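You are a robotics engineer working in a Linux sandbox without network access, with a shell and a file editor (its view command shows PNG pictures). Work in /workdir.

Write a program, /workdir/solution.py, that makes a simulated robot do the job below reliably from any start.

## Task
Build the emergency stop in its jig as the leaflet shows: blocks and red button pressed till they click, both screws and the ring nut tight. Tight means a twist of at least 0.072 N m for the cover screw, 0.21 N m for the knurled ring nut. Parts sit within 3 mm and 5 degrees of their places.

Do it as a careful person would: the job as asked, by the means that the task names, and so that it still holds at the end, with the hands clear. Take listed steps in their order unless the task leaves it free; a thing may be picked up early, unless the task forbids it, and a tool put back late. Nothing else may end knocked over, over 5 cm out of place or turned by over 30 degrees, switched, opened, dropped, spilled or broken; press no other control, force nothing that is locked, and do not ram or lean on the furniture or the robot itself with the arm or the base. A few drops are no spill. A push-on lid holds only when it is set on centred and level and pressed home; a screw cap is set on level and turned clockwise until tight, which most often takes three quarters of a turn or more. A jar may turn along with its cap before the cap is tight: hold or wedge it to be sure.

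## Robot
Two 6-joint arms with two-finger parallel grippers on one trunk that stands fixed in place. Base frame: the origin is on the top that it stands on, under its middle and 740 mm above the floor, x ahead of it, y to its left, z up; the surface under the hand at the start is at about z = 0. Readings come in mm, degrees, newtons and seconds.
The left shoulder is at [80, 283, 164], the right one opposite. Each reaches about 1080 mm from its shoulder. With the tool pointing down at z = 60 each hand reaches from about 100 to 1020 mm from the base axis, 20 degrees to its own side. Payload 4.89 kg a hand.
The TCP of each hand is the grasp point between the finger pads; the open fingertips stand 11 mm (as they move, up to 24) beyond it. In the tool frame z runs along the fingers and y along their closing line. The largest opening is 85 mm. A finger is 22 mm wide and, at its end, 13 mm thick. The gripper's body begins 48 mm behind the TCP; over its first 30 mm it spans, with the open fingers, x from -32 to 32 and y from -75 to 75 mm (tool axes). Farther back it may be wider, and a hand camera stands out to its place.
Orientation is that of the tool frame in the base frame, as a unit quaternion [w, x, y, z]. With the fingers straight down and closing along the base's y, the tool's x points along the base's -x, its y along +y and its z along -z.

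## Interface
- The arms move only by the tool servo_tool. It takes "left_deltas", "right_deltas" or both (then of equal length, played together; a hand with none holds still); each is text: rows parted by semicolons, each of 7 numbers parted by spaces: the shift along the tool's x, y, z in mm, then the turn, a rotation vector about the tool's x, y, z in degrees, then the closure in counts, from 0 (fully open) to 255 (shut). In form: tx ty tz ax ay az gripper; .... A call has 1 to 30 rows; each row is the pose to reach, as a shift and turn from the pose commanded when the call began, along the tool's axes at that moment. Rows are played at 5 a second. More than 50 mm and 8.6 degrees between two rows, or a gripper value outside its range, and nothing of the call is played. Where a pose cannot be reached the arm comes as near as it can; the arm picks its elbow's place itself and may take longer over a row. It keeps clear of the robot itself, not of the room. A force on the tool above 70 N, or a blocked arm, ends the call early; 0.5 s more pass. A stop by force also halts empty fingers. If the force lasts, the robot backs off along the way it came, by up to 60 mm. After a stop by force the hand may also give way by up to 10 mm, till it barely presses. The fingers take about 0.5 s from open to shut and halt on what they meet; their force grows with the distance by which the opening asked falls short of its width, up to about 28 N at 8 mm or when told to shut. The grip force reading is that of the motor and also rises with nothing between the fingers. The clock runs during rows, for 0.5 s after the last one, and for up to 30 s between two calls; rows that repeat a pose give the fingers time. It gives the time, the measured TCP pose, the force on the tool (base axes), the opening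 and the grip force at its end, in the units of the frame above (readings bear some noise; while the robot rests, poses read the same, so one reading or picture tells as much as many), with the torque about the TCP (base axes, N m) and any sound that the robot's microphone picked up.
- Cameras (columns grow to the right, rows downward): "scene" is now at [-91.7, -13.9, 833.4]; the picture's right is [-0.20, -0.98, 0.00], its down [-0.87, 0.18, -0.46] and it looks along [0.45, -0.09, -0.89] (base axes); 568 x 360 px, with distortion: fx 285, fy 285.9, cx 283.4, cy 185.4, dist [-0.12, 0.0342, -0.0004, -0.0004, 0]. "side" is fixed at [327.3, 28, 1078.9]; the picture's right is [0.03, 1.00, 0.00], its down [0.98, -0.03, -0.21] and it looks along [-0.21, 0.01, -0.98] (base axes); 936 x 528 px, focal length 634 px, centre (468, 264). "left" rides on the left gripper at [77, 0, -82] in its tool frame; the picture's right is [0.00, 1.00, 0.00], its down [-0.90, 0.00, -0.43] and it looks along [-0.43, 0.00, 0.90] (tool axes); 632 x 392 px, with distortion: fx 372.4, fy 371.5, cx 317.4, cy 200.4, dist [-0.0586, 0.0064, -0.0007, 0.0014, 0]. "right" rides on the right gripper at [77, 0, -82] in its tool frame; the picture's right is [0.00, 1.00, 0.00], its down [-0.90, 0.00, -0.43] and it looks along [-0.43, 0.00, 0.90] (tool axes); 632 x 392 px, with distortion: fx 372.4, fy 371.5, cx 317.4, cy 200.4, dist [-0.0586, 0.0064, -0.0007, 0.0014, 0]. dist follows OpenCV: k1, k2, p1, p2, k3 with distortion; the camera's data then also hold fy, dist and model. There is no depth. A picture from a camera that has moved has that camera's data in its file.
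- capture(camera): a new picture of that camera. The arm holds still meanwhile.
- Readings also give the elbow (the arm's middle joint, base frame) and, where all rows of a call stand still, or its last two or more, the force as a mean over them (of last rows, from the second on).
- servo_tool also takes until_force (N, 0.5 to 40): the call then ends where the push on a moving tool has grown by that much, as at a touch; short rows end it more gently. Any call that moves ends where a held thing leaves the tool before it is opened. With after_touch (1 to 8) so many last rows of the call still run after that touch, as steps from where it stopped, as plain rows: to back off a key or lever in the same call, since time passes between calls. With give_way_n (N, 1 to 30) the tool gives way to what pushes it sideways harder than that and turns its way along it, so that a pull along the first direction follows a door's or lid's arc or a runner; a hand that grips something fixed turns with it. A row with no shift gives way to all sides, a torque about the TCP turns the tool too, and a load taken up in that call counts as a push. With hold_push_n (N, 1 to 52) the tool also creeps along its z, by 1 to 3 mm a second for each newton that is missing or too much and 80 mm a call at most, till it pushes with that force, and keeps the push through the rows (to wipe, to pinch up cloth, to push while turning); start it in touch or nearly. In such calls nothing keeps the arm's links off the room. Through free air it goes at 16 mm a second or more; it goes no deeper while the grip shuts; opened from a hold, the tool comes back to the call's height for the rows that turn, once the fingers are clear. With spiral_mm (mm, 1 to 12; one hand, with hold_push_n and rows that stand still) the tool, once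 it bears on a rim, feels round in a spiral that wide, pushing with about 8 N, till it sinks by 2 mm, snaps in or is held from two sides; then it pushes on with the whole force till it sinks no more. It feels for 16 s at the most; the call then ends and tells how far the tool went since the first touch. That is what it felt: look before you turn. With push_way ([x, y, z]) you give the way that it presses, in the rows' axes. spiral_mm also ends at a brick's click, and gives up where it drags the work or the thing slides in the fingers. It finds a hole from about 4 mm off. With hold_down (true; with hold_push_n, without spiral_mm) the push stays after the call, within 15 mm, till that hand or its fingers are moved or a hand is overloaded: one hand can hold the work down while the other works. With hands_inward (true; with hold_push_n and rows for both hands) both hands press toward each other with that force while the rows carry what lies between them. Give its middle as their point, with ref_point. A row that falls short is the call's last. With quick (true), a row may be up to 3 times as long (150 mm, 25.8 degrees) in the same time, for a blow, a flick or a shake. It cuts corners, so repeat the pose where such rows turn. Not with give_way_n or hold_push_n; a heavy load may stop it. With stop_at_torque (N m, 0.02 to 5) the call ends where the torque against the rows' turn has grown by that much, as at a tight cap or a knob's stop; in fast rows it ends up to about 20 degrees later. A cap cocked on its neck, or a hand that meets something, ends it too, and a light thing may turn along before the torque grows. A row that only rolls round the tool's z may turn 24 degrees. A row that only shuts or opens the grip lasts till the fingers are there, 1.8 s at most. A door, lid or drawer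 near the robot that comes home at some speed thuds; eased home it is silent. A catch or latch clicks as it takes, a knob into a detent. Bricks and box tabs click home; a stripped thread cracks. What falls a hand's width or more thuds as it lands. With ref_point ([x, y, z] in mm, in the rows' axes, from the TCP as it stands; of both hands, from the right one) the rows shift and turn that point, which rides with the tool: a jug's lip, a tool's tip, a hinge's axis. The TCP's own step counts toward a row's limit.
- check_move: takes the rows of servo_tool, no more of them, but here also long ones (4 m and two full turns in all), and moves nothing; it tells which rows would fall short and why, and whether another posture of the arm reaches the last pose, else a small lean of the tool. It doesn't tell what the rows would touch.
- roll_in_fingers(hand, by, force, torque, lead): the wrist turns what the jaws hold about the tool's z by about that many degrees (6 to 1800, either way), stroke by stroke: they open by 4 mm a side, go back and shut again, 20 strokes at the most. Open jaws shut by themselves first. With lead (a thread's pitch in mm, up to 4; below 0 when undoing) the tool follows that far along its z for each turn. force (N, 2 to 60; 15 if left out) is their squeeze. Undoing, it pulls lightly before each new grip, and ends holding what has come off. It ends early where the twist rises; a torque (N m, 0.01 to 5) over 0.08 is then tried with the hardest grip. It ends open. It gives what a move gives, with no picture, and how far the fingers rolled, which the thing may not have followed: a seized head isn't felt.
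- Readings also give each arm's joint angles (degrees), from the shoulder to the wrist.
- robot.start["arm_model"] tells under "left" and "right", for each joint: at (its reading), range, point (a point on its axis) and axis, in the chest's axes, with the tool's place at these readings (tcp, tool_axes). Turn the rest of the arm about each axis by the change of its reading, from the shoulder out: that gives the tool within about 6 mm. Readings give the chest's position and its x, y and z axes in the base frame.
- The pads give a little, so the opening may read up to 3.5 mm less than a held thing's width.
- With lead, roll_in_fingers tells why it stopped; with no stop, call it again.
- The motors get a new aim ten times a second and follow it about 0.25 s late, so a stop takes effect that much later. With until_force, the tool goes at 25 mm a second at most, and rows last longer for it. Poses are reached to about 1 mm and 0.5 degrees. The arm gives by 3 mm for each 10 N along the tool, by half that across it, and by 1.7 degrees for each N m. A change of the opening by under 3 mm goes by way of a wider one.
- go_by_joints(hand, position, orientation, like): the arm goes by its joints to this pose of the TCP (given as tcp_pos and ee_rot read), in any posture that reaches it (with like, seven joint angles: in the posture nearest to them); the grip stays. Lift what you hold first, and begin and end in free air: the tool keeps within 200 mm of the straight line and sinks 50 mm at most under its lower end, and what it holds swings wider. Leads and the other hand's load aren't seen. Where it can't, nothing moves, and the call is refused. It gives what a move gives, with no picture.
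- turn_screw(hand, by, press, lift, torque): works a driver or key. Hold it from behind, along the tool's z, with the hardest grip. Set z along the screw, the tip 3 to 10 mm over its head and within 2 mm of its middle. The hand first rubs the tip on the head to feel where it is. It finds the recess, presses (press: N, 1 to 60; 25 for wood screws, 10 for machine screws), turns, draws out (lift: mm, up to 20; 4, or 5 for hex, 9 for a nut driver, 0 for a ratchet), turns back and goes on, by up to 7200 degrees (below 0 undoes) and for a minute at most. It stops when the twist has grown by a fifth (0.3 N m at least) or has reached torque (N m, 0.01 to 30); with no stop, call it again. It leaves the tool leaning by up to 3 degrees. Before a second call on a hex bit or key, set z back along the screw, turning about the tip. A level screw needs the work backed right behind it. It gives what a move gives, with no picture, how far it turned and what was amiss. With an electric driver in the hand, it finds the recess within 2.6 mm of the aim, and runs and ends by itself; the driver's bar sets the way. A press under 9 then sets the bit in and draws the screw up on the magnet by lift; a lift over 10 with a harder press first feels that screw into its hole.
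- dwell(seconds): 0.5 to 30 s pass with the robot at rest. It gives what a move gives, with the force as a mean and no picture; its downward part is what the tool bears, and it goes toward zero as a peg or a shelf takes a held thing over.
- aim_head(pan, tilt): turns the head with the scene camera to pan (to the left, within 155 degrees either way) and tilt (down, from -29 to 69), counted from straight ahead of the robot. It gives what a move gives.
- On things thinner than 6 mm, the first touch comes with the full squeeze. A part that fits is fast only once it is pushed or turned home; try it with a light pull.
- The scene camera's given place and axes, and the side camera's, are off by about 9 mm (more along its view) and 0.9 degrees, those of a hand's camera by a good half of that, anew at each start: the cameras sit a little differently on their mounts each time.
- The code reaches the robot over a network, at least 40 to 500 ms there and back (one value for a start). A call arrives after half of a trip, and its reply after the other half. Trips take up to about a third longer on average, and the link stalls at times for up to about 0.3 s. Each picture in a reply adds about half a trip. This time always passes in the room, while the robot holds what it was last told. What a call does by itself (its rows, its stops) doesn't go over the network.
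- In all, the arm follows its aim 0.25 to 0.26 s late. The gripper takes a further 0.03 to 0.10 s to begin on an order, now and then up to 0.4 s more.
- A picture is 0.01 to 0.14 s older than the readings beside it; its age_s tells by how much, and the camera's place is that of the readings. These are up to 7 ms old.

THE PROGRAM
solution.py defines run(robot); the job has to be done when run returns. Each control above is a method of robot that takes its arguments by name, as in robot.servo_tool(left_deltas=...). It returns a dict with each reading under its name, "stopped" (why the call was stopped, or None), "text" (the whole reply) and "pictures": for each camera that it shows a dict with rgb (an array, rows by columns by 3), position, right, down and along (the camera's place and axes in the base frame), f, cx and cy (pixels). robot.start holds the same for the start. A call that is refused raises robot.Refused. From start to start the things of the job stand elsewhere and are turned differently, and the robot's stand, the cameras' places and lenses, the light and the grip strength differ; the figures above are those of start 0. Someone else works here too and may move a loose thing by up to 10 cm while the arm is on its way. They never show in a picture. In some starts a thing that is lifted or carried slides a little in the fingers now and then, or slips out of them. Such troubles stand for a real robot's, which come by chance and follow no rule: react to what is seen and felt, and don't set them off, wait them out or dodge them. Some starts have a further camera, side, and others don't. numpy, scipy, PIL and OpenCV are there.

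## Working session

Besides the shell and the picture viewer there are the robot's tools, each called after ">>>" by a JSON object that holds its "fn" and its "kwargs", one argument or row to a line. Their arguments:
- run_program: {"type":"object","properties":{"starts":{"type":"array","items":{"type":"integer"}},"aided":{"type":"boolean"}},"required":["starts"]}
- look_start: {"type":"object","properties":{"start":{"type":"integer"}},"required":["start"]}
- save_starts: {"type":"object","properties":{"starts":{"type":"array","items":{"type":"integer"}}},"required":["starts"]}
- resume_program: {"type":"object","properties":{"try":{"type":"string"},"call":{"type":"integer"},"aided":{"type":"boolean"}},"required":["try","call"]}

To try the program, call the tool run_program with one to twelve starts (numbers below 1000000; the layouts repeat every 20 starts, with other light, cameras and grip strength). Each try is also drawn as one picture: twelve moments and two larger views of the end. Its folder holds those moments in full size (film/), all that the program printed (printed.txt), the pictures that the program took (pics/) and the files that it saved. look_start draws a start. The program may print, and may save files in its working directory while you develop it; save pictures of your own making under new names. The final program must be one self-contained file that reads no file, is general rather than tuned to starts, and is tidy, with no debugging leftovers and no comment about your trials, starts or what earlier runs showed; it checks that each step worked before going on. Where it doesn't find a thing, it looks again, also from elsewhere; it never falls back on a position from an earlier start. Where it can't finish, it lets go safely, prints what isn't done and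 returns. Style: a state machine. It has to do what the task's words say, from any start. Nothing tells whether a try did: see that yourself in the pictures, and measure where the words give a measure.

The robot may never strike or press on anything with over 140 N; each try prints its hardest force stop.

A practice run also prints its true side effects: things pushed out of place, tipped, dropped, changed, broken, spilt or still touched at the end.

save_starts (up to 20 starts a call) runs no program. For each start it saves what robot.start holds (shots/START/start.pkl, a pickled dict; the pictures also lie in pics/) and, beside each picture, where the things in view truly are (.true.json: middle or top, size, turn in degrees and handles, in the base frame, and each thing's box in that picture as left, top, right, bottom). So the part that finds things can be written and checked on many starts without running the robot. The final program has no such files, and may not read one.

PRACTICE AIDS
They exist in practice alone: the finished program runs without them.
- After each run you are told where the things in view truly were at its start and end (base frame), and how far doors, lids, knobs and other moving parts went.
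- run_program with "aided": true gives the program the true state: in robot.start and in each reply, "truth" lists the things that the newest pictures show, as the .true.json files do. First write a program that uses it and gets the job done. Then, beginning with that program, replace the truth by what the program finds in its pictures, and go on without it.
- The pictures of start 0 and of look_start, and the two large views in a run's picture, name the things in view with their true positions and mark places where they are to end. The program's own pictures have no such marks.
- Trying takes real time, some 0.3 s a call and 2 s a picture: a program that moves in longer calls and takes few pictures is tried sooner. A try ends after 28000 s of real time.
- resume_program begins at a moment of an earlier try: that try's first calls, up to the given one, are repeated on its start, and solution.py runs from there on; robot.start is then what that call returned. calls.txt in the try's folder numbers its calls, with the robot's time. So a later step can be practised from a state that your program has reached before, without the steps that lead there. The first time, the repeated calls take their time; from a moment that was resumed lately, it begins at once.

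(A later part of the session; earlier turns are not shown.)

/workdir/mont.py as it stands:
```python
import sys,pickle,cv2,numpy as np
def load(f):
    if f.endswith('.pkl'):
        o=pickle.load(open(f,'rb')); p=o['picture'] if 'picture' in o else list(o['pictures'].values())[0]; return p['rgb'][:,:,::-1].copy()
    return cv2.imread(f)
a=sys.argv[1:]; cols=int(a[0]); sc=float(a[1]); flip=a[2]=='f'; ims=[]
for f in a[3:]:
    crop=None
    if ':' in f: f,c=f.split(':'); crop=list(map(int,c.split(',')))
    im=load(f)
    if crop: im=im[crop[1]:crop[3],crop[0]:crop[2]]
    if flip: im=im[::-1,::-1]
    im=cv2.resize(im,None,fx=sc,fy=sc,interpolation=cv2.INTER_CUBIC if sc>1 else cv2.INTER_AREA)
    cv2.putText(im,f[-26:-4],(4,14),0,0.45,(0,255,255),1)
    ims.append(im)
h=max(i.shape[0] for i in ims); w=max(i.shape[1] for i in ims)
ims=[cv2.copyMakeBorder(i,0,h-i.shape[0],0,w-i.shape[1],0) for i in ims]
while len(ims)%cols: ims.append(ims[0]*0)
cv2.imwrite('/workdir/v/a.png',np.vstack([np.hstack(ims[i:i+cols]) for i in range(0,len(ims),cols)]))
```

```bash
cd /workdir; cmp solution.py keep/solution_055.py && echo same; ls runs/055_start253; cat runs/055_start253/printed.txt | head -60; ls runs/055_start253/pics | head -80; cat src/g_scout.py
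```

```text
same
calls.txt
film
film.png
pics
printed.txt
solution.py
Trouble with calibrating the hand cameras: the left camera's views of the jig do not agree
Trouble with calibrating the hand cameras: the left camera's views of the jig do not agree
Trouble with calibrating the hand cameras: the left camera's views of the jig do not agree
Trouble with calibrating the hand cameras: the left camera's views of the jig do not agree
Trouble with calibrating the hand cameras: the left camera's views of the jig do not agree
Not done: calibrating the hand cameras, finding the parts, the first contact block, the second contact block, the terminal block, pressing the blocks home, the cover, setting in the first screw, running the first screw down, setting in the second screw, running the second screw down, tightening the first screw, tightening the second screw, putting the screwdriver back, the legend ring, setting on the ring nut, tightening the ring nut, the red button, the last look at the switch.
000_left.json
000_left.png
000_right.json
000_right.png
000_scene.json
000_scene.png
000_side.json
000_side.png
006_left.json
006_left.png
010_right.json
010_right.png
014_left.json
014_left.png
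018_right.json
018_right.png
022_left.json
022_left.png
026_left.json
026_left.png
029_left.json
029_left.png
033_left.json
033_left.png
039_left.json
039_left.png
042_left.json
042_left.png
045_left.json
045_left.png
049_left.json
049_left.png
051_left.json
051_left.png
054_left.json
054_left.png
056_left.json
056_left.png
060_left.json
060_left.png
063_left.json
063_left.png
066_left.json
066_left.png
068_left.json
068_left.png
072_left.json
072_left.png
074_left.json
074_left.png
077_left.json
077_left.png
081_left.json
081_left.png
083_left.json
083_left.png
085_left.json
085_left.png
089_left.json
089_left.png
091_left.json
091_left.png
095_left.json
095_left.png
097_left.json
097_left.png
099_left.json
099_left.png
102_left.json
102_left.png
105_left.json
105_left.png
109_left.json
109_left.png
111_left.json
111_left.png
115_left.json
115_left.png
117_left.json
117_left.png


# ----------------------------------------------------------------- looking

OVERVIEWS = ((230, 190, 180), (230, 190, 0), (200, 300, 90), (330, 120, -90), (150, 120, 135), (380, 260, -135))
CALIBRATION_VIEWS = ((210, 0), (250, 60), (200, -30), (260, -70), (190, 25), (230, -10), (280, 40), (220, 50))


class Scout:
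    """Finds the things on the bench with the hands' cameras."""

    def __init__(self, rig):
        self.rig = rig
        self.mistakes = []      # finds that did not hold, as things

    def free_arms(self):
        return [arm for arm in self.rig.arms.values() if not arm.load]

    @staticmethod
    def look_from(arm, pose):
        """The view from this pose, as a list that is empty if the arm cannot get there."""
        arm.opening = 85.0
        return [arm.look()] if succeeds(arm.travel, pose) else []

    def overviews(self):
        """Views of the bench from high up, each from another place."""
        for (x, y, yaw), arm in itertools.product(OVERVIEWS, self.free_arms()):
            side = SIDE[arm.hand]
            yield from self.look_from(arm, pointing_down([x, side * y, 480], side * yaw))

    def closeups(self, point, distances=(210, 300), sides=2):
        """Views of a point from several distances and sides."""
        for distance in distances:
            options = [(arm, pose) for arm in sorted(self.free_arms(), key=lambda a: norm(a.aim.p - point))
                       for pose in arm.lookouts(point, distance)]
            used = []
            for arm, pose in options:
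                if len(used) < sides and all(pose.angle_to(q) > 80 for q in used):
                    used.append(pose)
                    yield from self.look_from(arm, pose)

    def finder(self, view, thing):
        return Finder(view, thing.shape, [t for t in self.rig.standing() if t is not thing])

    def mistaken(self, thing, find):
        """Whether a find like this one has been looked at closely before, and did not hold."""
        for wrong in (t for t in self.mistakes if t.shape is thing.shape):
            apart, alike = norm(find.pose.apply(wrong.shape.middle) - wrong.middle), find.pose.R[2] @ wrong.pose.R[2]
            if (apart < 8 and abs(alike) > 0.9) if find.credible(thing.shape) else apart < 30:
                return True
        return False

    def credible(self, thing, finds):
        """Those of the finds that may be the thing, best first."""
        return sorted((f for f in finds if f.credible(thing.shape) and not self.mistaken(thing, f)),
                      key=lambda f: -f.score)

    def leads(self, thing, finds):
        """Those of the finds that may be the thing as it leans on another one, best first."""
        least = 0.6 if thing.shape.colour in NEUTRALS else 0.35
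        finds = [f for f in finds if f.overlap > least and self.close_to_others(thing, f.pose)]
        return sorted((f for f in finds if not self.mistaken(thing, f)), key=lambda f: -f.score)

    def close_to_others(self, thing, pose):
        return any(replace(thing, pose=pose).touches(other, 15) for other in self.rig.standing() if other is not thing)

    def finds(self, views, thing, near=None):
        return self.credible(thing, [find for view in views for find in self.finder(view, thing).finds(near)])

    def disbelieve(self, thing):
        self.mistakes.append(replace(thing))
        thing.pose = None

    def spot(self, views, thing, near=None):
        """Gives the thing the pose of its best find, if there is one."""
        finds = self.finds(views, thing, near)
        if finds:
            thing.pose, thing.ground, thing.doubt = finds[0].pose, finds[0].ground, 2.0
        return bool(finds)

    def locate(self, thing):
        """Looks for a thing: where it was last, then over the whole bench, then place by place."""
        places = [vec(x, y, 0) for x in (130, 290, 0) for y in (0, -190, 190, -380, 380)]
        rounds = [() if thing.trail is None else self.closeups(thing.trail), self.overviews()]
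        for views in rounds + [self.closeups(place, (280,), 1) for place in places]:
            finds = []
            for view in views:
                finds += self.finder(view, thing).finds()
                if self.follow(thing, self.credible(thing, finds)):
                    return
            if self.follow(thing, self.leads(thing, finds)[:4]):
                return
        self.mistakes = []
        raise Failed(f"the {thing.name} is nowhere to be seen")

    def follow(self, thing, finds):
        """Examines one find after another; tells whether one of them is the thing."""
        for find in finds:
            if not self.mistaken(thing, find):
                thing.pose, thing.ground, thing.doubt = find.pose, find.ground, 2.0
                if self.examine(thing):
                    return True
        return False

    def examine(self, thing):
        """Looks closely from several sides how the thing rests; tells whether it is there."""
        finders = [self.finder(view, thing) for view in self.closeups(thing.middle, (230,), 3)]
        finds = self.joint_finds(finders, thing)
        sure = self.credible(thing, finds)
        rough = [f for f in finds if f.overlap > 0.7 and (f.agreement > 0.4 or thing.shape.colour not in NEUTRALS)]
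        if not sure + rough:
            self.disbelieve(thing)
            return False
        find = max(sure or rough, key=lambda f: f.score)
        thing.pose, thing.ground = likest(find.pose, thing.pose, thing.shape), find.ground
        thing.doubt, thing.rough = 1.0, not sure
        return True

    def joint_finds(self, finders, thing):
        """The poses near the thing's own that fit all the finders' views."""
        middle, shape = thing.middle, thing.shape
        rough = [(finder, find) for finder in finders for find in finder.finds(middle, 110) + [finder.again(thing)]
                 if find.overlap > 0.35 and norm(find.pose.apply(shape.middle) - middle) < 70]
        flat = [replace(f, pose=f.pose.turned(yaw * UP, f.pose.apply(shape.middle)), likely=min(f.likely, 0))
                for _, f in rough if f.overlap > 0.6 or f.agreement > 0.6
                for yaw in range(0, 360, 90 if shape.period and f.pose.tilt > 5 else 360)]
        finds = [seen_by_all(finders, find) for find in flat]
        if len(finders) > 1 and (self.close_to_others(thing, thing.pose) or not self.credible(thing, finds)):
            finds += leaning_finds(finders, rough)
        solid = [t for t in self.rig.standing() if t.fitted and shape.two_faced]
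        return [f for f in finds if all(t.gap((f.pose.apply(shape.corners), 0)) > -3 for t in solid)]

    def confirm(self, view, thing):
        """Measures a thing in a close view; one that is not there loses its pose."""
        middle, finder = thing.middle, self.finder(view, thing)
        again = finder.again(thing)
        finds = self.credible(thing, finder.finds(middle) + [again])
        if thing.lying and thing.doubt <= 1:    # in a single view, a thing that lies may seem turned end for end
            finds = [f for f in finds if f is again or f.overlap > again.overlap + 0.08]
        if finds:
            find = max(finds, key=lambda f: f.score + 0.3 * (norm(f.pose.apply(thing.shape.middle) - middle) < 20))
            thing.pose, thing.ground, thing.doubt = likest(find.pose, thing.pose, thing.shape), find.ground, 1.0
        elif thing.doubt > 1 or again.overlap < 0.6:
            thing.lose(middle)

    def neighbour_moved(self, view, target):
        """Follows the loose things round the target; tells whether one of them has been moved."""
        moved = False
        for thing in self.rig.standing():
            if thing is not target and thing.loose and norm(thing.middle - target.middle) < 200:
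                finds = self.finds([view], thing, thing.middle)
                shifts = [norm(f.pose.apply(thing.shape.middle) - thing.middle) for f in finds]
                if finds and min(shifts) > 15 and finds[0].overlap > 0.8 and finds[0].agreement > 0.7:
                    thing.pose, thing.ground, moved = finds[0].pose, finds[0].ground, True
        return moved

    def calibrate(self, arm, jig):
        """Finds the camera's place on the hand from views of the jig.  Gives the jig's pose and,
        for each way round that the case may lie, its pose and agreement."""
        views, rough = [], []
        for distance, aside in CALIBRATION_VIEWS:
            poses = arm.lookouts(jig.middle, distance, aside)
            poses.sort(key=lambda q: -min([80] + [q.angle_to(view.tool) for view in views]))
            for view in itertools.islice((v for q in poses[:3] for v in self.look_from(arm, q)), 1):
                for find in Finder(view, JIG, []).finds(jig.pose.p, 60)[:1]:
                    views.append(view)
                    rough.append(likest(find.pose, jig.pose, JIG))
            if len(views) >= 5:
                fits = [calibrate(arm, views, rough, jig.pose, jig.pose.turned(yaw * UP)) for yaw in (0, 180)]
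                mount, pose, _, agreements = max(fits, key=lambda fit: fit[3][1].mean())
                if agreements[0].mean() > 0.6 and agreements[1].mean() > 0.7:
                    arm.mount = mount
                    return pose, [(fit[2], fit[3][1].mean()) for fit in fits]
        raise Failed(f"the {arm.hand} camera's views of the jig do not agree")


def likest(pose, other, shape):
    """Among the poses in which the shape looks the same, the one that is turned most like the other."""
    if shape.two_faced and pose.R[:, 2] @ other.R[:, 2] < 0:
        pose = shape.turned_over(pose)
    if shape.period == 0 and pose.R[2, 2] * other.R[2, 2] > 0.996:
        return Pose(pose.p, other.R)
    twins = [pose] + [pose @ upright(yaw=180)] * (shape.period == 180)
    return min(twins, key=other.angle_to)
```

```bash
cd /workdir; cat dev/lib.py; grep -n "^def calibrate" -A75 src/*.py | cut -d- -f3- | head -130; grep -n "calibrat" src/*.py; P=runs/055_start253/pics; python3 mont.py 3 0.8 0 $P/022_left.png $P/026_left.png $P/029_left.png $P/033_left.png $P/039_left.png $P/042_left.png $P/045_left.png $P/049_left.png $P/000_scene.png
```

```text
import glob,os,json,pickle,time,sys
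for f in sorted(glob.glob('/workdir/src/*.py'))+['/workdir/dev/truth.py']: exec(compile(open(f).read(),f,'exec'))
np.set_printoptions(precision=2,suppress=True,linewidth=170)
class Fake:
    """Kinematic stand-in for the robot."""
    class Refused(Exception): pass
    def __init__(s,start):
        s.start=start; s.now=dict(start); s.n=0; s.rows=0
    def servo_tool(s,**kw):
        s.n+=1
        for h in SIDE:
            if h+'_deltas' in kw:
                rows=np.array([r.split() for r in kw[h+'_deltas'].split(';')],float); s.rows+=len(rows)
                P=[Pose(vec(0,0,0),np.eye(3))]+[Pose(r[:3],turn(r[3:6])) for r in rows]
                for a,b in zip(P,P[1:]): assert norm(a.p-b.p)<50 and a.angle_to(b)<8.6,(norm(a.p-b.p),a.angle_to(b))
                q=Pose(np.array(s.now[h+'_tcp_pos']),Rotation.from_quat(np.roll(s.now[h+'_ee_rot'],-1)).as_matrix())@P[-1]
                s.now[h+'_tcp_pos']=list(q.p); s.now[h+'_ee_rot']=list(np.roll(Rotation.from_matrix(q.R).as_quat(),1)); s.now[h+'_width']=85-rows[-1,6]/3
        s.now['stopped']=None; s.now['text']=''
        return dict(s.now)
def start_truth(s):
    T=[]
    for f in glob.glob(f'/workdir/shots/{s}/pics/*.true.json'): T+=json.load(open(f))['things']
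    return T
def tyaw(q): return round(bearing((turn(-swing(-UP,q.R[:,2]))@q.R@DOWNWARD)[:,0]))
def rundir(s): return glob.glob(f'/workdir/runs/03[012]_start{s}')[0]
DRV={2:(57,198,78),3:(256,-220,-103),8:(31,228,77),11:(99,131,89),15:(265,-199,-99),16:(81,238,72),17:(23,206,63)}
LEAF={2:(-196,-12,90),8:(-177,-96,90),16:(-174,49,86),17:(-189,82,94)}
def load_rig(s):
    st=pickle.load(open(rundir(s)+'/start.pkl','rb')); T=start_truth(s)
    if s in DRV: T.append(dict(name='driver',centre=[*DRV[s][:2],15],yaw=DRV[s][2]))
    if s in LEAF: T.append(dict(name='leaflet',centre=[*LEAF[s][:2],133],yaw=LEAF[s][2]))
    rig=Rig(Fake(st),true_things(T)); rig.floor=0; rig.dir=rundir(s)
    f=f'/workdir/dev/mount{s}.pkl'
    rig.good={h:Pose(*v) for h,v in pickle.load(open(f,'rb')).items()} if os.path.exists(f) else None
    return rig
def load_view(rig,name):
    o=pickle.load(open(name if '/' in name else f'{rig.dir}/{name}.pkl','rb')); rig.readings.update(o['readings']); a=rig.arms[o['hand']]; a.opening=0
    v=a.view_of(o['picture']); v.truth=o.get('truth'); return v
def overlay(v,items,sc=2,box=None,blind=False):
    im=v.rgb[:,:,::-1].astype(np.uint8).copy()
    if blind: cv2.drawContours(im,cv2.findContours(v.blind,cv2.RETR_LIST,cv2.CHAIN_APPROX_NONE)[0],-1,(0,255,255),1)
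    im=cv2.resize(im,None,fx=sc,fy=sc,interpolation=cv2.INTER_CUBIC); U=[]
    for shape,pose in items:
        uv=v.project(pose.apply(shape.edges(pose.inv().apply(v.pose.p))[0])); U.append(uv)
        for q in uv: cv2.circle(im,tuple(np.round(((np.clip(q,-999,999)+.5)*sc-.5)*8).astype(int)),8,(255,0,255),-1,cv2.LINE_AA,3)
    if box:
        c=np.clip(((U[0].min(0)+U[0].max(0))/2*sc).astype(int),0,(v.size*sc).astype(int)); im=cv2.copyMakeBorder(im,box,box,box,box,0); im=im[c[1]+box//2:c[1]+box//2+box,c[0]+box//2:c[0]+box//2+box]
    return im
def sheet(ims,cols,f='/workdir/v/a.png'):
    ims=list(ims)
    while len(ims)%cols: ims.append(ims[0]*0)
    cv2.imwrite(f,np.vstack([np.hstack(ims[i:i+cols]) for i in range(0,len(ims),cols)]))
def run_view(f):
    """A saved picture as a View with its own mount; also its load."""
    o=pickle.load(open(f,'rb')); d=os.path.dirname(f)
    if d not in RIGS: RIGS[d]=Rig(Fake(pickle.load(open(d+'/start.pkl','rb'))),[])
    rig=RIGS[d]; rig.readings.update(o['readings']); a=rig.arms[o['hand']]; a.opening=0; a.mount=Pose(*o['mount'])
    v=a.view_of(o['picture']); v.truth=o.get('truth'); v.load=o['load'] and (o['load'][0],Pose(*o['load'][1:])); return v
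RIGS={}
import re
def pics_before(run,key,n=1,which=0):
    L=open(f'/workdir/runs/{run}/log.txt').read(); i=[m.start() for m in re.finditer(re.escape(key),L)][which]
    return [f'/workdir/runs/{run}/{p}.pkl' for p in re.findall(r'pic (p\d+)',L[:i])[-n:]]
def pics_after(run,key,n=1,skip=0,which=0):
    L=open(f'/workdir/runs/{run}/log.txt').read(); i=[m.start() for m in re.finditer(re.escape(key),L)][which]
    return [f'/workdir/runs/{run}/{p}.pkl' for p in re.findall(r'pic (p\d+)',L[i:])[skip:skip+n]]
src/d_vision.py:238:def calibrate(arm, views, rough, jig, case):
    """Fits the camera's place on the hand to views of the jig (rough: its pose as each view has it).
    Gives that place, the poses of jig and case, and how well each view agrees."""
    found = []
    for view, pose in zip(views, rough):
        alone = Sighting(view, JIG, lambda x, view=view, pose=pose: (view.pose, nudged(pose, x)))
        found.append(alone.matches(fit_edges([alone], (6, 6, 10, 1, 1, 2), (12, 8, 5, 3, 2))[0], 1.5))

    def sightings(shape, place):
        return [Sighting(v, shape, lambda x, v=v: (v.tool @ nudged(arm.mount, x), place(x))) for v in views]

    def jig_at(x):
        return slid(jig, x[6:9])

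    def case_at(x):
        return slid(case, x[6:9] + x[9:12])

    x, spread = np.zeros(12), (5, 5, 8, 1, 1, 1, 10, 10, 3, 0.7, 0.7, 0.7)
    for reach in (30, 10, 3):
        x = adjust(sightings(JIG, jig_at), found, x, spread, reach)
    x, agreements = fit_edges(sightings(JIG, jig_at) + sightings(CASE, case_at), spread, (3, 2, 1.5, 1.5), x)
    return nudged(arm.mount, x), jig_at(x), case_at(x), np.reshape(agreements, (2, -1))


# ----------------------------------------------------------------- finding

STANDING, ON_SIDE, ON_END, UPSIDE_DOWN = (0, 0, 0), (90, 0, 0), (0, 90, 0), (180, 0, 0)
RESTS = {JIG: [STANDING], TRAY: [STANDING], LEAFLET: [(0, 26, 0)], DRIVER: [(0, 87.5, 0)],
         CONTACT: [STANDING, ON_SIDE, ON_END], TERMINAL: [STANDING, ON_SIDE, ON_END, UPSIDE_DOWN],
         COVER: [STANDING, ON_END, ON_SIDE], RING: [STANDING, (0, 78, 0)], NUT: [STANDING, ON_END],
         SCREW: [(0, 87, 0)], BUTTON: [(0, 60, 0), UPSIDE_DOWN]}
ATTITUDES = Rotation.random(160, 0).as_matrix()
NEUTRALS = ("grey", "steel", "black", "white")
IN_TRAY = {SCREW: -25.0, RING: 12.0, NUT: 0.0, BUTTON: -10.0}     # a part's foot above the tray's top, in its holder


@dataclass
class Find:
    pose: Pose
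    overlap: float
    ground: float
    likely: float           # a bonus for the way of resting
    agreement: float = 0.0
    heads: list = ()        # for each screw head of the shape that should show: whether it does

    @property
    def fit(self):
        return self.overlap + 0.4 * self.agreement + 0.3 * (np.mean(self.heads or 0.5) - 0.5)

    @property
    def score(self):
        return self.fit + self.likely

    def credible(self, shape):
        needed = 0.3 if shape in (DRIVER, SCREW) else 0.55
        return self.fit + max(self.likely, -0.05) > 0.85 and self.agreement > needed


def resting(shape, axes):
    """The pose with these axes in which the shape rests on the bench, with its middle over the origin."""
    x, y, _ = axes @ shape.middle
    return Pose(-vec(x, y, (shape.corners @ axes[2]).min()), axes)


def climb(shape, pose, score, free=False):
    """The best pose near this one, by steps that get smaller, and its score.
    Unless it is free, the shape only slides and turns on the bench."""
    best, size = score(pose), np.ptp(shape.corners, axis=0).max()
    step, level = np.clip(0.06 * size, 3, 40), np.eye(3)[:2]
    shifts = np.eye(3) if free else level
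    spins = [*level] * free + [UP] * bool(shape.period > 0 or pose.tilt > 5)
    for share in 0.5 ** np.arange(4):
        for _ in range(12):
            tries = [pose.shifted(s * share * step * axis) for s in BOTH for axis in shifts]
            tries += [pose.turned(s * share * 8 * axis, pose.apply(shape.middle)) for s in BOTH for axis in spins]
            scores = [score(q) for q in tries]
src/d_vision.py:238:def calibrate(arm, views, rough, jig, case):
src/g_scout.py:157:    def calibrate(self, arm, jig):
src/g_scout.py:169:                fits = [calibrate(arm, views, rough, jig.pose, jig.pose.turned(yaw * UP)) for yaw in (0, 180)]
src/j_job.py:7:    CALIBRATE = "calibrating the hand cameras"
src/j_job.py:67:            Step.CALIBRATE: (self.calibrate,),
src/j_job.py:166:    def calibrate(self):
src/j_job.py:167:        (self.jig.pose, ways), (_, others) = [self.scout.calibrate(arm, self.jig) for arm in self.rig.arms.values()]
```

View /workdir/v/a.png

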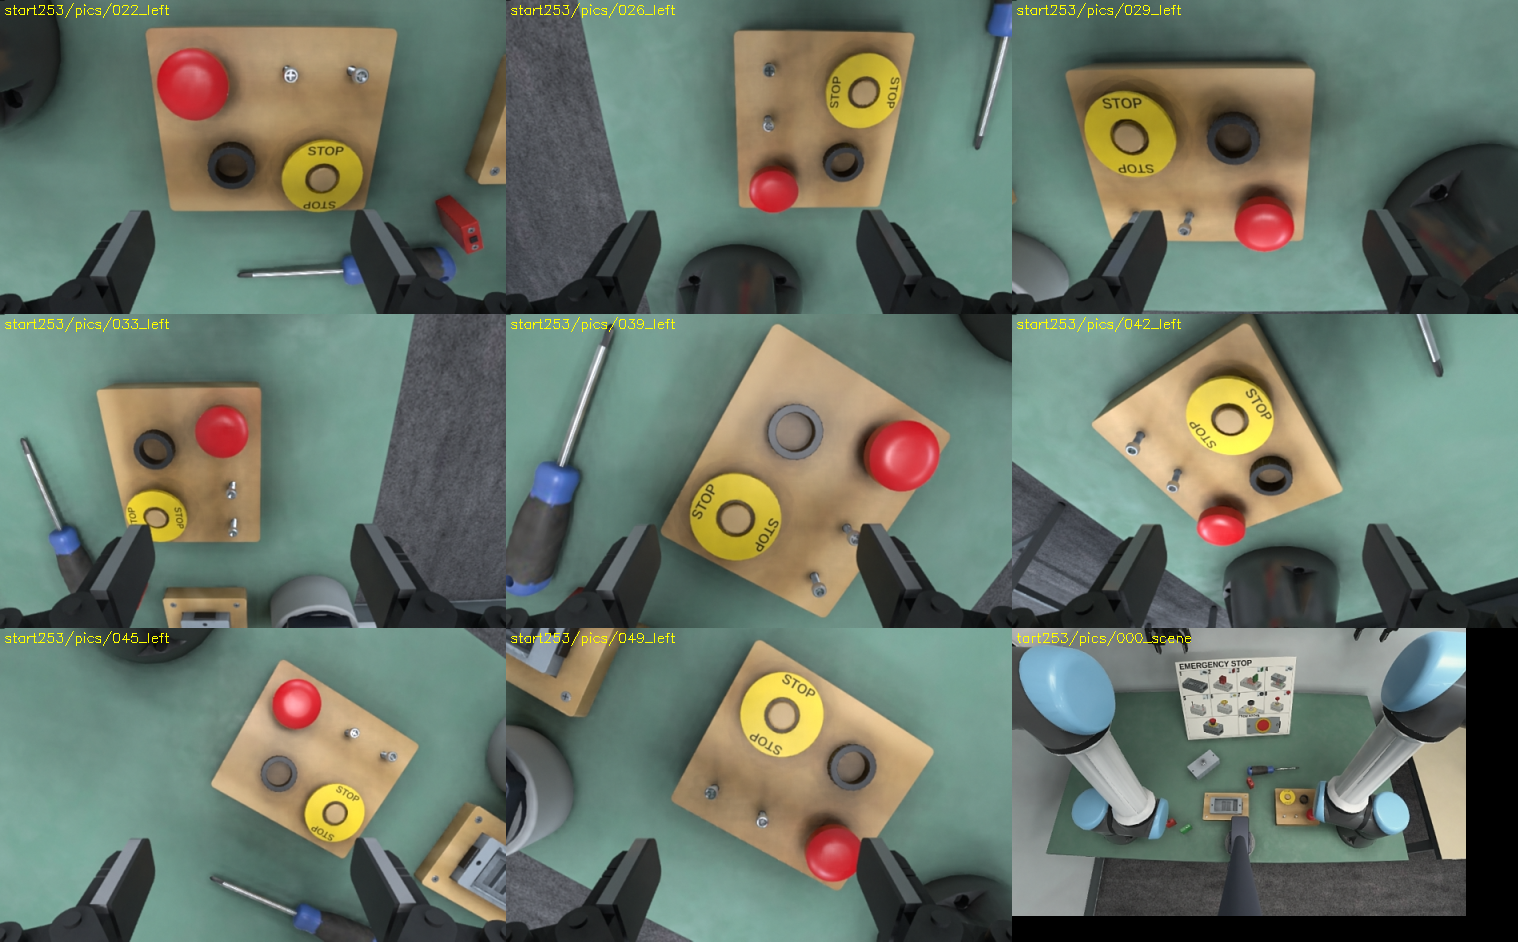

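```bash
cd /workdir; sed -n 1,215p src/j_job.py; head -30 runs/055_start253/calls.txt | cut -c1-150
```

```text
# --------------------------------------------------------------------- job

class Step(Enum):
    SURVEY = "finding the jig"
    CALIBRATE = "calibrating the hand cameras"
    INVENTORY = "finding the parts"
    FIRST_CONTACT = "the first contact block"
    SECOND_CONTACT = "the second contact block"
    TERMINAL = "the terminal block"
    PRESS_BLOCKS = "pressing the blocks home"
    COVER = "the cover"
    FIRST_SCREW = "setting in the first screw"
    RUN_FIRST_SCREW = "running the first screw down"
    SECOND_SCREW = "setting in the second screw"
    RUN_SECOND_SCREW = "running the second screw down"
    TIGHTEN_FIRST_SCREW = "tightening the first screw"
    TIGHTEN_SECOND_SCREW = "tightening the second screw"
    RETURN_DRIVER = "putting the screwdriver back"
    RING = "the legend ring"
    NUT = "setting on the ring nut"
    TIGHTEN_NUT = "tightening the ring nut"
    BUTTON = "the red button"
    INSPECT = "the last look at the switch"
    DONE = "done"


STEPS = list(Step)
PARTS = {   # name: (shape, seat)
    "first contact block": (CONTACT, Seat(upright(9, 0, 10, 90), rim=6, hover=52, push=12, clicks=True)),
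    "second contact block": (CONTACT, Seat(upright(-9, 0, 10, 90), rim=6, hover=52, push=12, clicks=True)),
    "terminal block": (TERMINAL, Seat(upright(31, 0, 10, 90), rim=6, hover=52, push=12, clicks=True)),
    "cover": (COVER, Seat(upright(z=30), rim=4, hover=40, push=10)),
    "first screw": (SCREW, Seat(upright(49, 0, 24), rim=40, hover=54, push=3, thread=10, slack=8)),
    "second screw": (SCREW, Seat(upright(-49, 0, 24), rim=40, hover=54, push=3, thread=10, slack=8)),
    "legend ring": (RING, Seat(upright(z=64), rim=16, hover=32, push=4, slack=11.5, slides=True)),
    "ring nut": (NUT, Seat(upright(z=68), rim=12, hover=28, push=5, thread=4.5, slides=True)),
    "red button": (BUTTON, Seat(upright(z=67.5), rim=12.5, hover=28, push=16, clicks=True)),
}
BLOCKS = (CONTACT, TERMINAL)
ATTEMPTS = 5
FINGER_TWIST, NUT_TWIST = 0.07, 0.32
HEAD = 9.0              # the width of a screw's head
OVER_HEAD = 66 * UP     # where the TCP stands, in a screw's frame, to pinch its head
RUN_DOWN = 2070.0       # so far the fingers turn a screw; then its head is too low for them


class Job:
    """The state machine: a step that fails is tried again after the hands have been made safe."""

    def __init__(self, robot):
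        self.jig, self.case = Thing("jig", JIG), Thing("case", CASE)
        self.tray, self.driver = Thing("tray", TRAY), Thing("screwdriver", DRIVER)
        self.parts = {name: Thing(name, shape) for name, (shape, _) in PARTS.items()}
        self.rig = Rig(robot, [self.jig, self.case, self.tray, self.driver, *self.parts.values()])
        self.scout = Scout(self.rig)
        self.hands = Hands(self.rig, self.scout, self.case)
        self.screwdriver, self.views = None, []
        self.step = Step.SURVEY

    @property
    def actions(self):
        """For each step: the method that does it and its arguments."""
        return {
            Step.SURVEY: (self.survey,),
            Step.CALIBRATE: (self.calibrate,),
            Step.INVENTORY: (self.inventory,),
            Step.FIRST_CONTACT: (self.fit, "first contact block"),
            Step.SECOND_CONTACT: (self.fit, "second contact block"),
            Step.TERMINAL: (self.fit, "terminal block"),
            Step.PRESS_BLOCKS: (self.press_blocks,),
            Step.COVER: (self.fit, "cover"),
            Step.FIRST_SCREW: (self.fit, "first screw"),
            Step.RUN_FIRST_SCREW: (self.run_down, "first screw"),
            Step.SECOND_SCREW: (self.fit, "second screw"),
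            Step.RUN_SECOND_SCREW: (self.run_down, "second screw"),
            Step.TIGHTEN_FIRST_SCREW: (self.tighten_screw, "first screw"),
            Step.TIGHTEN_SECOND_SCREW: (self.tighten_screw, "second screw"),
            Step.RETURN_DRIVER: (self.return_driver,),
            Step.RING: (self.fit, "legend ring"),
            Step.NUT: (self.fit, "ring nut"),
            Step.TIGHTEN_NUT: (self.tighten_nut,),
            Step.BUTTON: (self.fit, "red button"),
            Step.INSPECT: (self.inspect,),
        }

    def act(self):
        """Does the work of the present step."""
        action, *arguments = self.actions[self.step]
        action(*arguments)

    def run(self):
        try:
            self.work()
        except OutOfTime:
            print("The job takes too long.")
        self.rig.deadline = math.inf
        self.make_safe()
        self.withdraw()
        if self.step is Step.DONE:
            print("The emergency stop is built.")
        else:
            print("Not done: " + ", ".join(step.value for step in STEPS[STEPS.index(self.step):-1]) + ".")

    def work(self):
        failures = Counter()
        while self.step is not Step.DONE and failures[self.step] < ATTEMPTS:
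            try:
                self.act()
            except Failed as failure:
                print(f"Trouble with {self.step.value}: {failure}")
                failures[self.step] += 1
                self.make_safe()
                if isinstance(failure, Missing):
                    failure.part.lose(failure.part.middle)
                    self.step = next(s for s, a in self.actions.items() if a == (self.fit, failure.part.name))
            else:
                self.step = STEPS[STEPS.index(self.step) + 1]

    def make_safe(self):
        """Empties the hands: what they hold goes back to where it was taken."""
        for arm in self.rig.arms.values():
            try:
                if arm.load and arm.load.thing is self.driver:
                    self.screwdriver.put_back()
                elif arm.load:
                    self.hands.put_away(arm)
            except Failed as failure:
                print(f"Trouble with emptying the {arm.hand} hand: {failure}")

    def withdraw(self):
        """Lets go of everything and takes the hands up, clear of the work."""
        for arm in self.rig.arms.values():
            try:
                if arm.load:
                    arm.touch(arm.aim.at_height(0))
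                    self.hands.let_go(arm)
                arm.opening = max(arm.opening, 30.0)
                if arm.aim.p[2] < 250:
                    arm.go(arm.aim.at_height(250))
            except Failed as failure:
                print(f"Trouble with withdrawing the {arm.hand} hand: {failure}")

    # The steps.

    def survey(self):
        for arm in self.rig.arms.values():
            arm.line(arm.aim.at_height(430), 40)
        self.views = []
        for view in self.scout.overviews():
            self.views.append(view)
            if len(self.views) >= 4 and self.scout.spot(self.views, self.jig) and self.place_leaflet(15.0):
                self.rig.floor, self.jig.doubt = 70.0, 15.0
                return
        raise Failed("the jig or the leaflet is nowhere to be seen")

    def place_leaflet(self, doubt):
        pose = find_leaflet(self.views, self.jig)
        if pose is not None:
            back = pose.turned(180 * UP, pose.apply(LEAFLET.solids[0].z1 * UP))
            self.rig.things[:] = [t for t in self.rig.things if t.shape is not LEAFLET]
            self.rig.things += [Thing("leaflet", LEAFLET, side, doubt=doubt) for side in (pose, back)]
        return pose is not None

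    def calibrate(self):
        (self.jig.pose, ways), (_, others) = [self.scout.calibrate(arm, self.jig) for arm in self.rig.arms.values()]
        (one, _), (other, _) = max(zip(ways, others), key=lambda pair: pair[0][1] + pair[1][1])
        self.case.pose = one.turned(wrap(other.yaw - one.yaw) / 2 * UP).shifted((other.p - one.p) / 2)
        self.jig.doubt = 0.0

    def inventory(self):
        self.place_leaflet(5.0)
        things = [t for t in (self.tray, self.driver, *self.parts.values()) if t.shape is not SCREW]
        for thing in things:
            if thing.pose is None:
                self.scout.spot(self.views, thing)
        for thing in things:
            if thing.pose is None:
                self.scout.locate(thing)
        screws = [t for t in self.parts.values() if t.shape is SCREW]
        for view in self.scout.closeups(self.tray.middle):
            if all([screw.pose is not None or self.scout.spot([view], screw, self.tray.middle) for screw in screws]):
                break
        self.rig.floor, self.views = 0.0, []

    def fit(self, name):
        """Sets a part into its place, unless it is there already, and looks whether it sits right."""
        part, seat = self.parts[name], PARTS[name][1]
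        if part.fitted:
            return
        place = self.case.pose @ seat.pose
        if part.pose is None:
            self.find_again(part, seat)
        there = norm(part.middle - place.raised(seat.thread).apply(part.shape.middle)) < 2 and part.pose.tilt < 3
        arm = None if there else self.set_in(part, seat)
        part.pose, part.doubt, part.fitted = place, 0.0, True
        if seat.thread or self.seated(part, arm):
            return
        if part.shape not in BLOCKS:
            raise Missing(part)
        self.hands.press_home(part)

    def find_again(self, part, seat):
        """Looks for a lost part; a screw or nut that was lost over its place may have fallen into it."""
        place = self.case.pose @ seat.pose
        if not seat.thread or part.trail is None or norm((part.trail - place.p)[:2]) > 25:
            fallen_in = False
        elif part.shape is SCREW:       # a head that is felt higher up is that of a screw that stands on the cover
            point = place.apply(OVER_HEAD)
            fallen_in = not self.hands.feels(point + 30 * UP, HEAD) and self.hands.feels(point, HEAD)
        else:
            fallen_in = self.seated(replace(part, pose=place.raised(seat.thread)))
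        if fallen_in:
            part.pose = place.raised(seat.thread)
1 1.4 s servo_tool
2 2.5 s servo_tool
3 7.4 s servo_tool
4 8.8 s servo_tool
5 8.9 s capture
6 13.8 s servo_tool
7 15.2 s servo_tool
8 15.3 s capture
9 20.2 s servo_tool
10 21.6 s servo_tool
11 21.7 s capture
12 26.6 s servo_tool
13 27.9 s servo_tool
14 28.0 s capture
15 32.7 s servo_tool
16 36.3 s servo_tool
17 36.4 s capture
18 38.3 s servo_tool
19 41.8 s servo_tool
20 41.8 s capture
21 45.5 s servo_tool
22 45.6 s capture
23 50.5 s servo_tool
24 54.3 s servo_tool
25 54.4 s capture
26 59.5 s servo_tool
27 64.3 s servo_tool
28 65.7 s servo_tool
29 65.7 s capture
30 70.8 s servo_tool
```

```bash
cd /workdir; P=runs/055_start253/pics; python3 mont.py 2 1 0 $P/006_left.png $P/010_right.png $P/014_left.png $P/018_right.png; grep -n "^class Finder" -A125 src/d_vision.py
```

```text
320:class Finder:
321-    """Looks in one view for a shape, by laying its outline on the patches of its colour."""
322-
323-    def __init__(self, view, shape, others):
324-        self.view, self.shape, self.others = view, shape, others
325-        self.solids = [s for s in shape.bodies if s.colour == shape.colour]
326-        self.to_camera = view.pose.inv()
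327-        self.unseen = 0.03 if shape is LEAFLET else 0.25    # how much a hidden part of the outline counts against it
328-        alike = [t.pose.apply(s.corners) for t in others for s in t.shape.solids
329-                 if t.shape is LEAFLET or s.colour == shape.colour or (shape.colour in NEUTRALS and s.colour != "wood")]
330-        taken = view.paint(corners for corners in alike if self.to_camera.apply(corners)[:, 2].min() > 10)
331-        self.relief = view.relief([t for t in others if not t.loose and t.shape is not LEAFLET])
332-        taken = cv2.dilate(taken, np.ones((7, 7), np.uint8))
333-        tops = [t.pose.p[2] + t.shape.solids[0].z1 for t in others if t.fitted and t.shape in (COVER, RING)]
334-        for top in tops if shape in (NUT, SCREW) else ():
335-            taken[(np.abs(self.relief - top) < 0.1) & view.dark_spots(91 if shape is NUT else 25)] = 0
336-        own = (view.colours[shape.colour] & (taken == 0)).astype(np.uint8)
337-        own = cv2.morphologyEx(own, cv2.MORPH_CLOSE, np.ones((3, 3), np.uint8))
338-        self.patches = cv2.findContours(own, cv2.RETR_EXTERNAL, cv2.CHAIN_APPROX_SIMPLE)[0]
339-        self.own = cv2.drawContours(own, self.patches, -1, 1, -1)
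340-        self.ground = view.colours["bench"] | view.colours["wood"]
341-        against = np.where((view.blind | taken) > 0, self.unseen, np.where(self.ground, 1.0, 0.45))
342-        self.against = (against * (1 - self.own)).astype(np.float32)
343-
344-    def outlines(self, pose, ground):
345-        return [self.view.pixels(self.to_camera.apply(np.maximum(pose.apply(s.corners), (-1e4, -1e4, ground))))
346-                for s in self.solids]
347-
348-    def height(self, pose, ground):
349-        """What is higher than this on a ray hides the shape."""
350-        return max(pose.apply(self.shape.middle)[2], ground) + 6
351-
352-    def overlap(self, pose, ground):
353-        shared, joined = self.areas(pose, ground)
354-        return shared / joined
355-
356-    def areas(self, pose, ground):
357-        """The shared and the joined area of the outline and the pixels of its colour in and near it."""
358-        outlines = self.outlines(pose, ground)
359-        low, high = np.vstack(outlines).min(0), np.vstack(outlines).max(0)
360-        band = int(np.clip(0.25 * min(np.ptp(o, axis=0).max() for o in outlines), 3, 60))
361-        (u0, v0), (u1, v1) = np.clip([low - band, high + band + 1], 0, self.view.size).astype(int)
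362-        if u1 - u0 < 4 or v1 - v0 < 4:
363-            return 0.0, 1.0
364-        inside = np.zeros((v1 - v0, u1 - u0), np.uint8)
365-        for outline in outlines:
366-            fill_outline(inside, outline - (u0, v0))
367-        own, seen = self.own[v0:v1, u0:u1], cv2.countNonZero(inside)
368-        near = cv2.dilate(inside, np.ones((2 * band + 1, 2 * band + 1), np.uint8))
369-        whole = seen if (low > 0).all() and (high < self.view.size).all() else max(seen, area_of(outlines))
370-        against, hidden = self.against[v0:v1, u0:u1], self.relief[v0:v1, u0:u1] > self.height(pose, ground)
371-        against = cv2.mean(np.where(hidden, 0.2 * against, against), inside)[0] * seen + self.unseen * (whole - seen)
372-        return cv2.countNonZero(own & inside), cv2.countNonZero(own & near) + against + 1
373-
374-    def rests(self, pixel):
375-        """The ways that the shape may rest where this pixel shows: (pose, height of the ground, bonus)."""
376-        shape, ground, rests = self.shape, 0.0, []
377-        for base in self.others:
378-            if base.shape in (TRAY, JIG) and shape not in (TRAY, JIG, LEAFLET):
379-                top = base.shape.solids[0]
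380-                spot = self.view.hit(pixel, top.z1 + 10)
381-                if spot is not None and (np.abs(base.pose.inv().apply(spot)[:2]) < top.half[:2] + 3).all():
382-                    ground = top.z1
383-                    if base.shape is TRAY and shape in IN_TRAY:
384-                        rests.append((upright(z=ground + IN_TRAY[shape], yaw=base.pose.yaw), ground, 0.1))
385-        behind = float(self.relief[int(pixel[1]), int(pixel[0])])
386-        for z, tilt in itertools.product([ground] + [behind] * (behind > max(ground, 20) + 5), RESTS[shape]):
387-            rests.append((resting(shape, turn(tilt)).raised(z), z, -0.05 * (tilt != RESTS[shape][0] or z > ground)))
388-        return rests
389-
390-    def finds_at(self, pixel, area):
391-        finds = []
392-        for rest, ground, likely in self.rests(pixel):
393-            period = 360 if rest.tilt > 5 else self.shape.period
394-            starts = []
395-            for solid in self.solids if self.shape is DRIVER else [max(self.solids, key=lambda s: s.half.prod())]:
396-                spot = self.view.hit(pixel, max(rest.apply(solid.middle)[2], ground + 2))
397-                if spot is None or norm(spot[:2]) > 700 or spot[0] < ROOM[0][0]:
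398-                    continue
399-                pose = rest.shifted((spot - rest.apply(solid.middle)) * (1 - UP))
400-                if self.unseen / 2 < area / max(area_of(self.outlines(pose, ground)), 1) < 5:
401-                    starts += [pose.turned(yaw * UP, spot) for yaw in np.arange(0, max(period, 1), 20)]
402-            if self.shape is LEAFLET:   # it faces the robot's work
403-                starts = [q for q in starts if abs(wrap(q.yaw - bearing(q.p - self.others[0].pose.p))) < 60]
404-            starts.sort(key=lambda q: -self.overlap(q, ground))
405-            chosen = starts[:1] + [q for q in starts[1:] if q.angle_to(starts[0]) > 50][:1]
406-            finds += [Find(*climb(self.shape, q, lambda q: self.overlap(q, ground)), ground, likely) for q in chosen]
407-        return finds
408-
409-    def on_bench(self, patch):
410-        """Whether the bench or a fixed thing on it shows round the patch."""
411-        rim = cv2.drawContours(np.zeros_like(self.own), [patch], -1, 1, 21) > self.own
412-        return (self.ground | (self.relief > 0))[rim].mean() > 0.15
413-
414-    def covers(self, pose):
415-        return [t for t in self.others if norm(t.middle - pose.p) < 220]
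416-
417-    def heads(self, pose):
418-        """For each screw head on the shape that is near and faces the camera: whether another colour shows there."""
419-        points = [s.middle for s in self.shape.solids if s.flat and s.colour == "steel"]
420-        seen = self.to_camera @ pose
421-        points = seen.apply(np.reshape(points, (-1, 3)))
422-        points = points[self.view.shows(points) & (norm(points) < 290) & (unit(points) @ seen.R[:, 2] < -0.4)]
423-        u, v = np.round(self.view.pixels(points)).astype(int).T
424-        return list(~self.view.colours[self.shape.colour][v, u])
425-
426-    def refined(self, find):
427-        pose, agreement = refine(self.view, self.shape, find.pose, self.covers(find.pose))
428-        overlap = self.overlap(pose, find.ground)
429-        if overlap >= find.overlap - 0.08:
430-            find = replace(find, pose=pose, overlap=max(overlap, find.overlap))
431-        return replace(find, agreement=agreement, heads=self.heads(find.pose))
432-
433-    def finds(self, near=None, within=150.0):
434-        """The likely poses of the shape in the view (near a point, if one is given), best first."""
435-        finds = []
436-        patches = (p for p in sorted(self.patches, key=cv2.contourArea, reverse=True)
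437-                   if cv2.contourArea(p) >= 8 and self.on_bench(p))
438-        for moments in map(cv2.moments, itertools.islice(patches, 12)):
439-            pixel = vec(moments["m10"], moments["m01"]) / moments["m00"]
440-            spot = self.view.hit(pixel, 25)
441-            if spot is not None and (near is None or norm((spot - near)[:2]) < within):
442-                finds += self.finds_at(pixel, moments["m00"])
443-        finds = sorted((f for f in finds if f.overlap > 0.35), key=lambda f: -f.overlap - f.likely)[:6]
444-        return sorted(map(self.refined, finds), key=lambda f: -f.score)
445-
```

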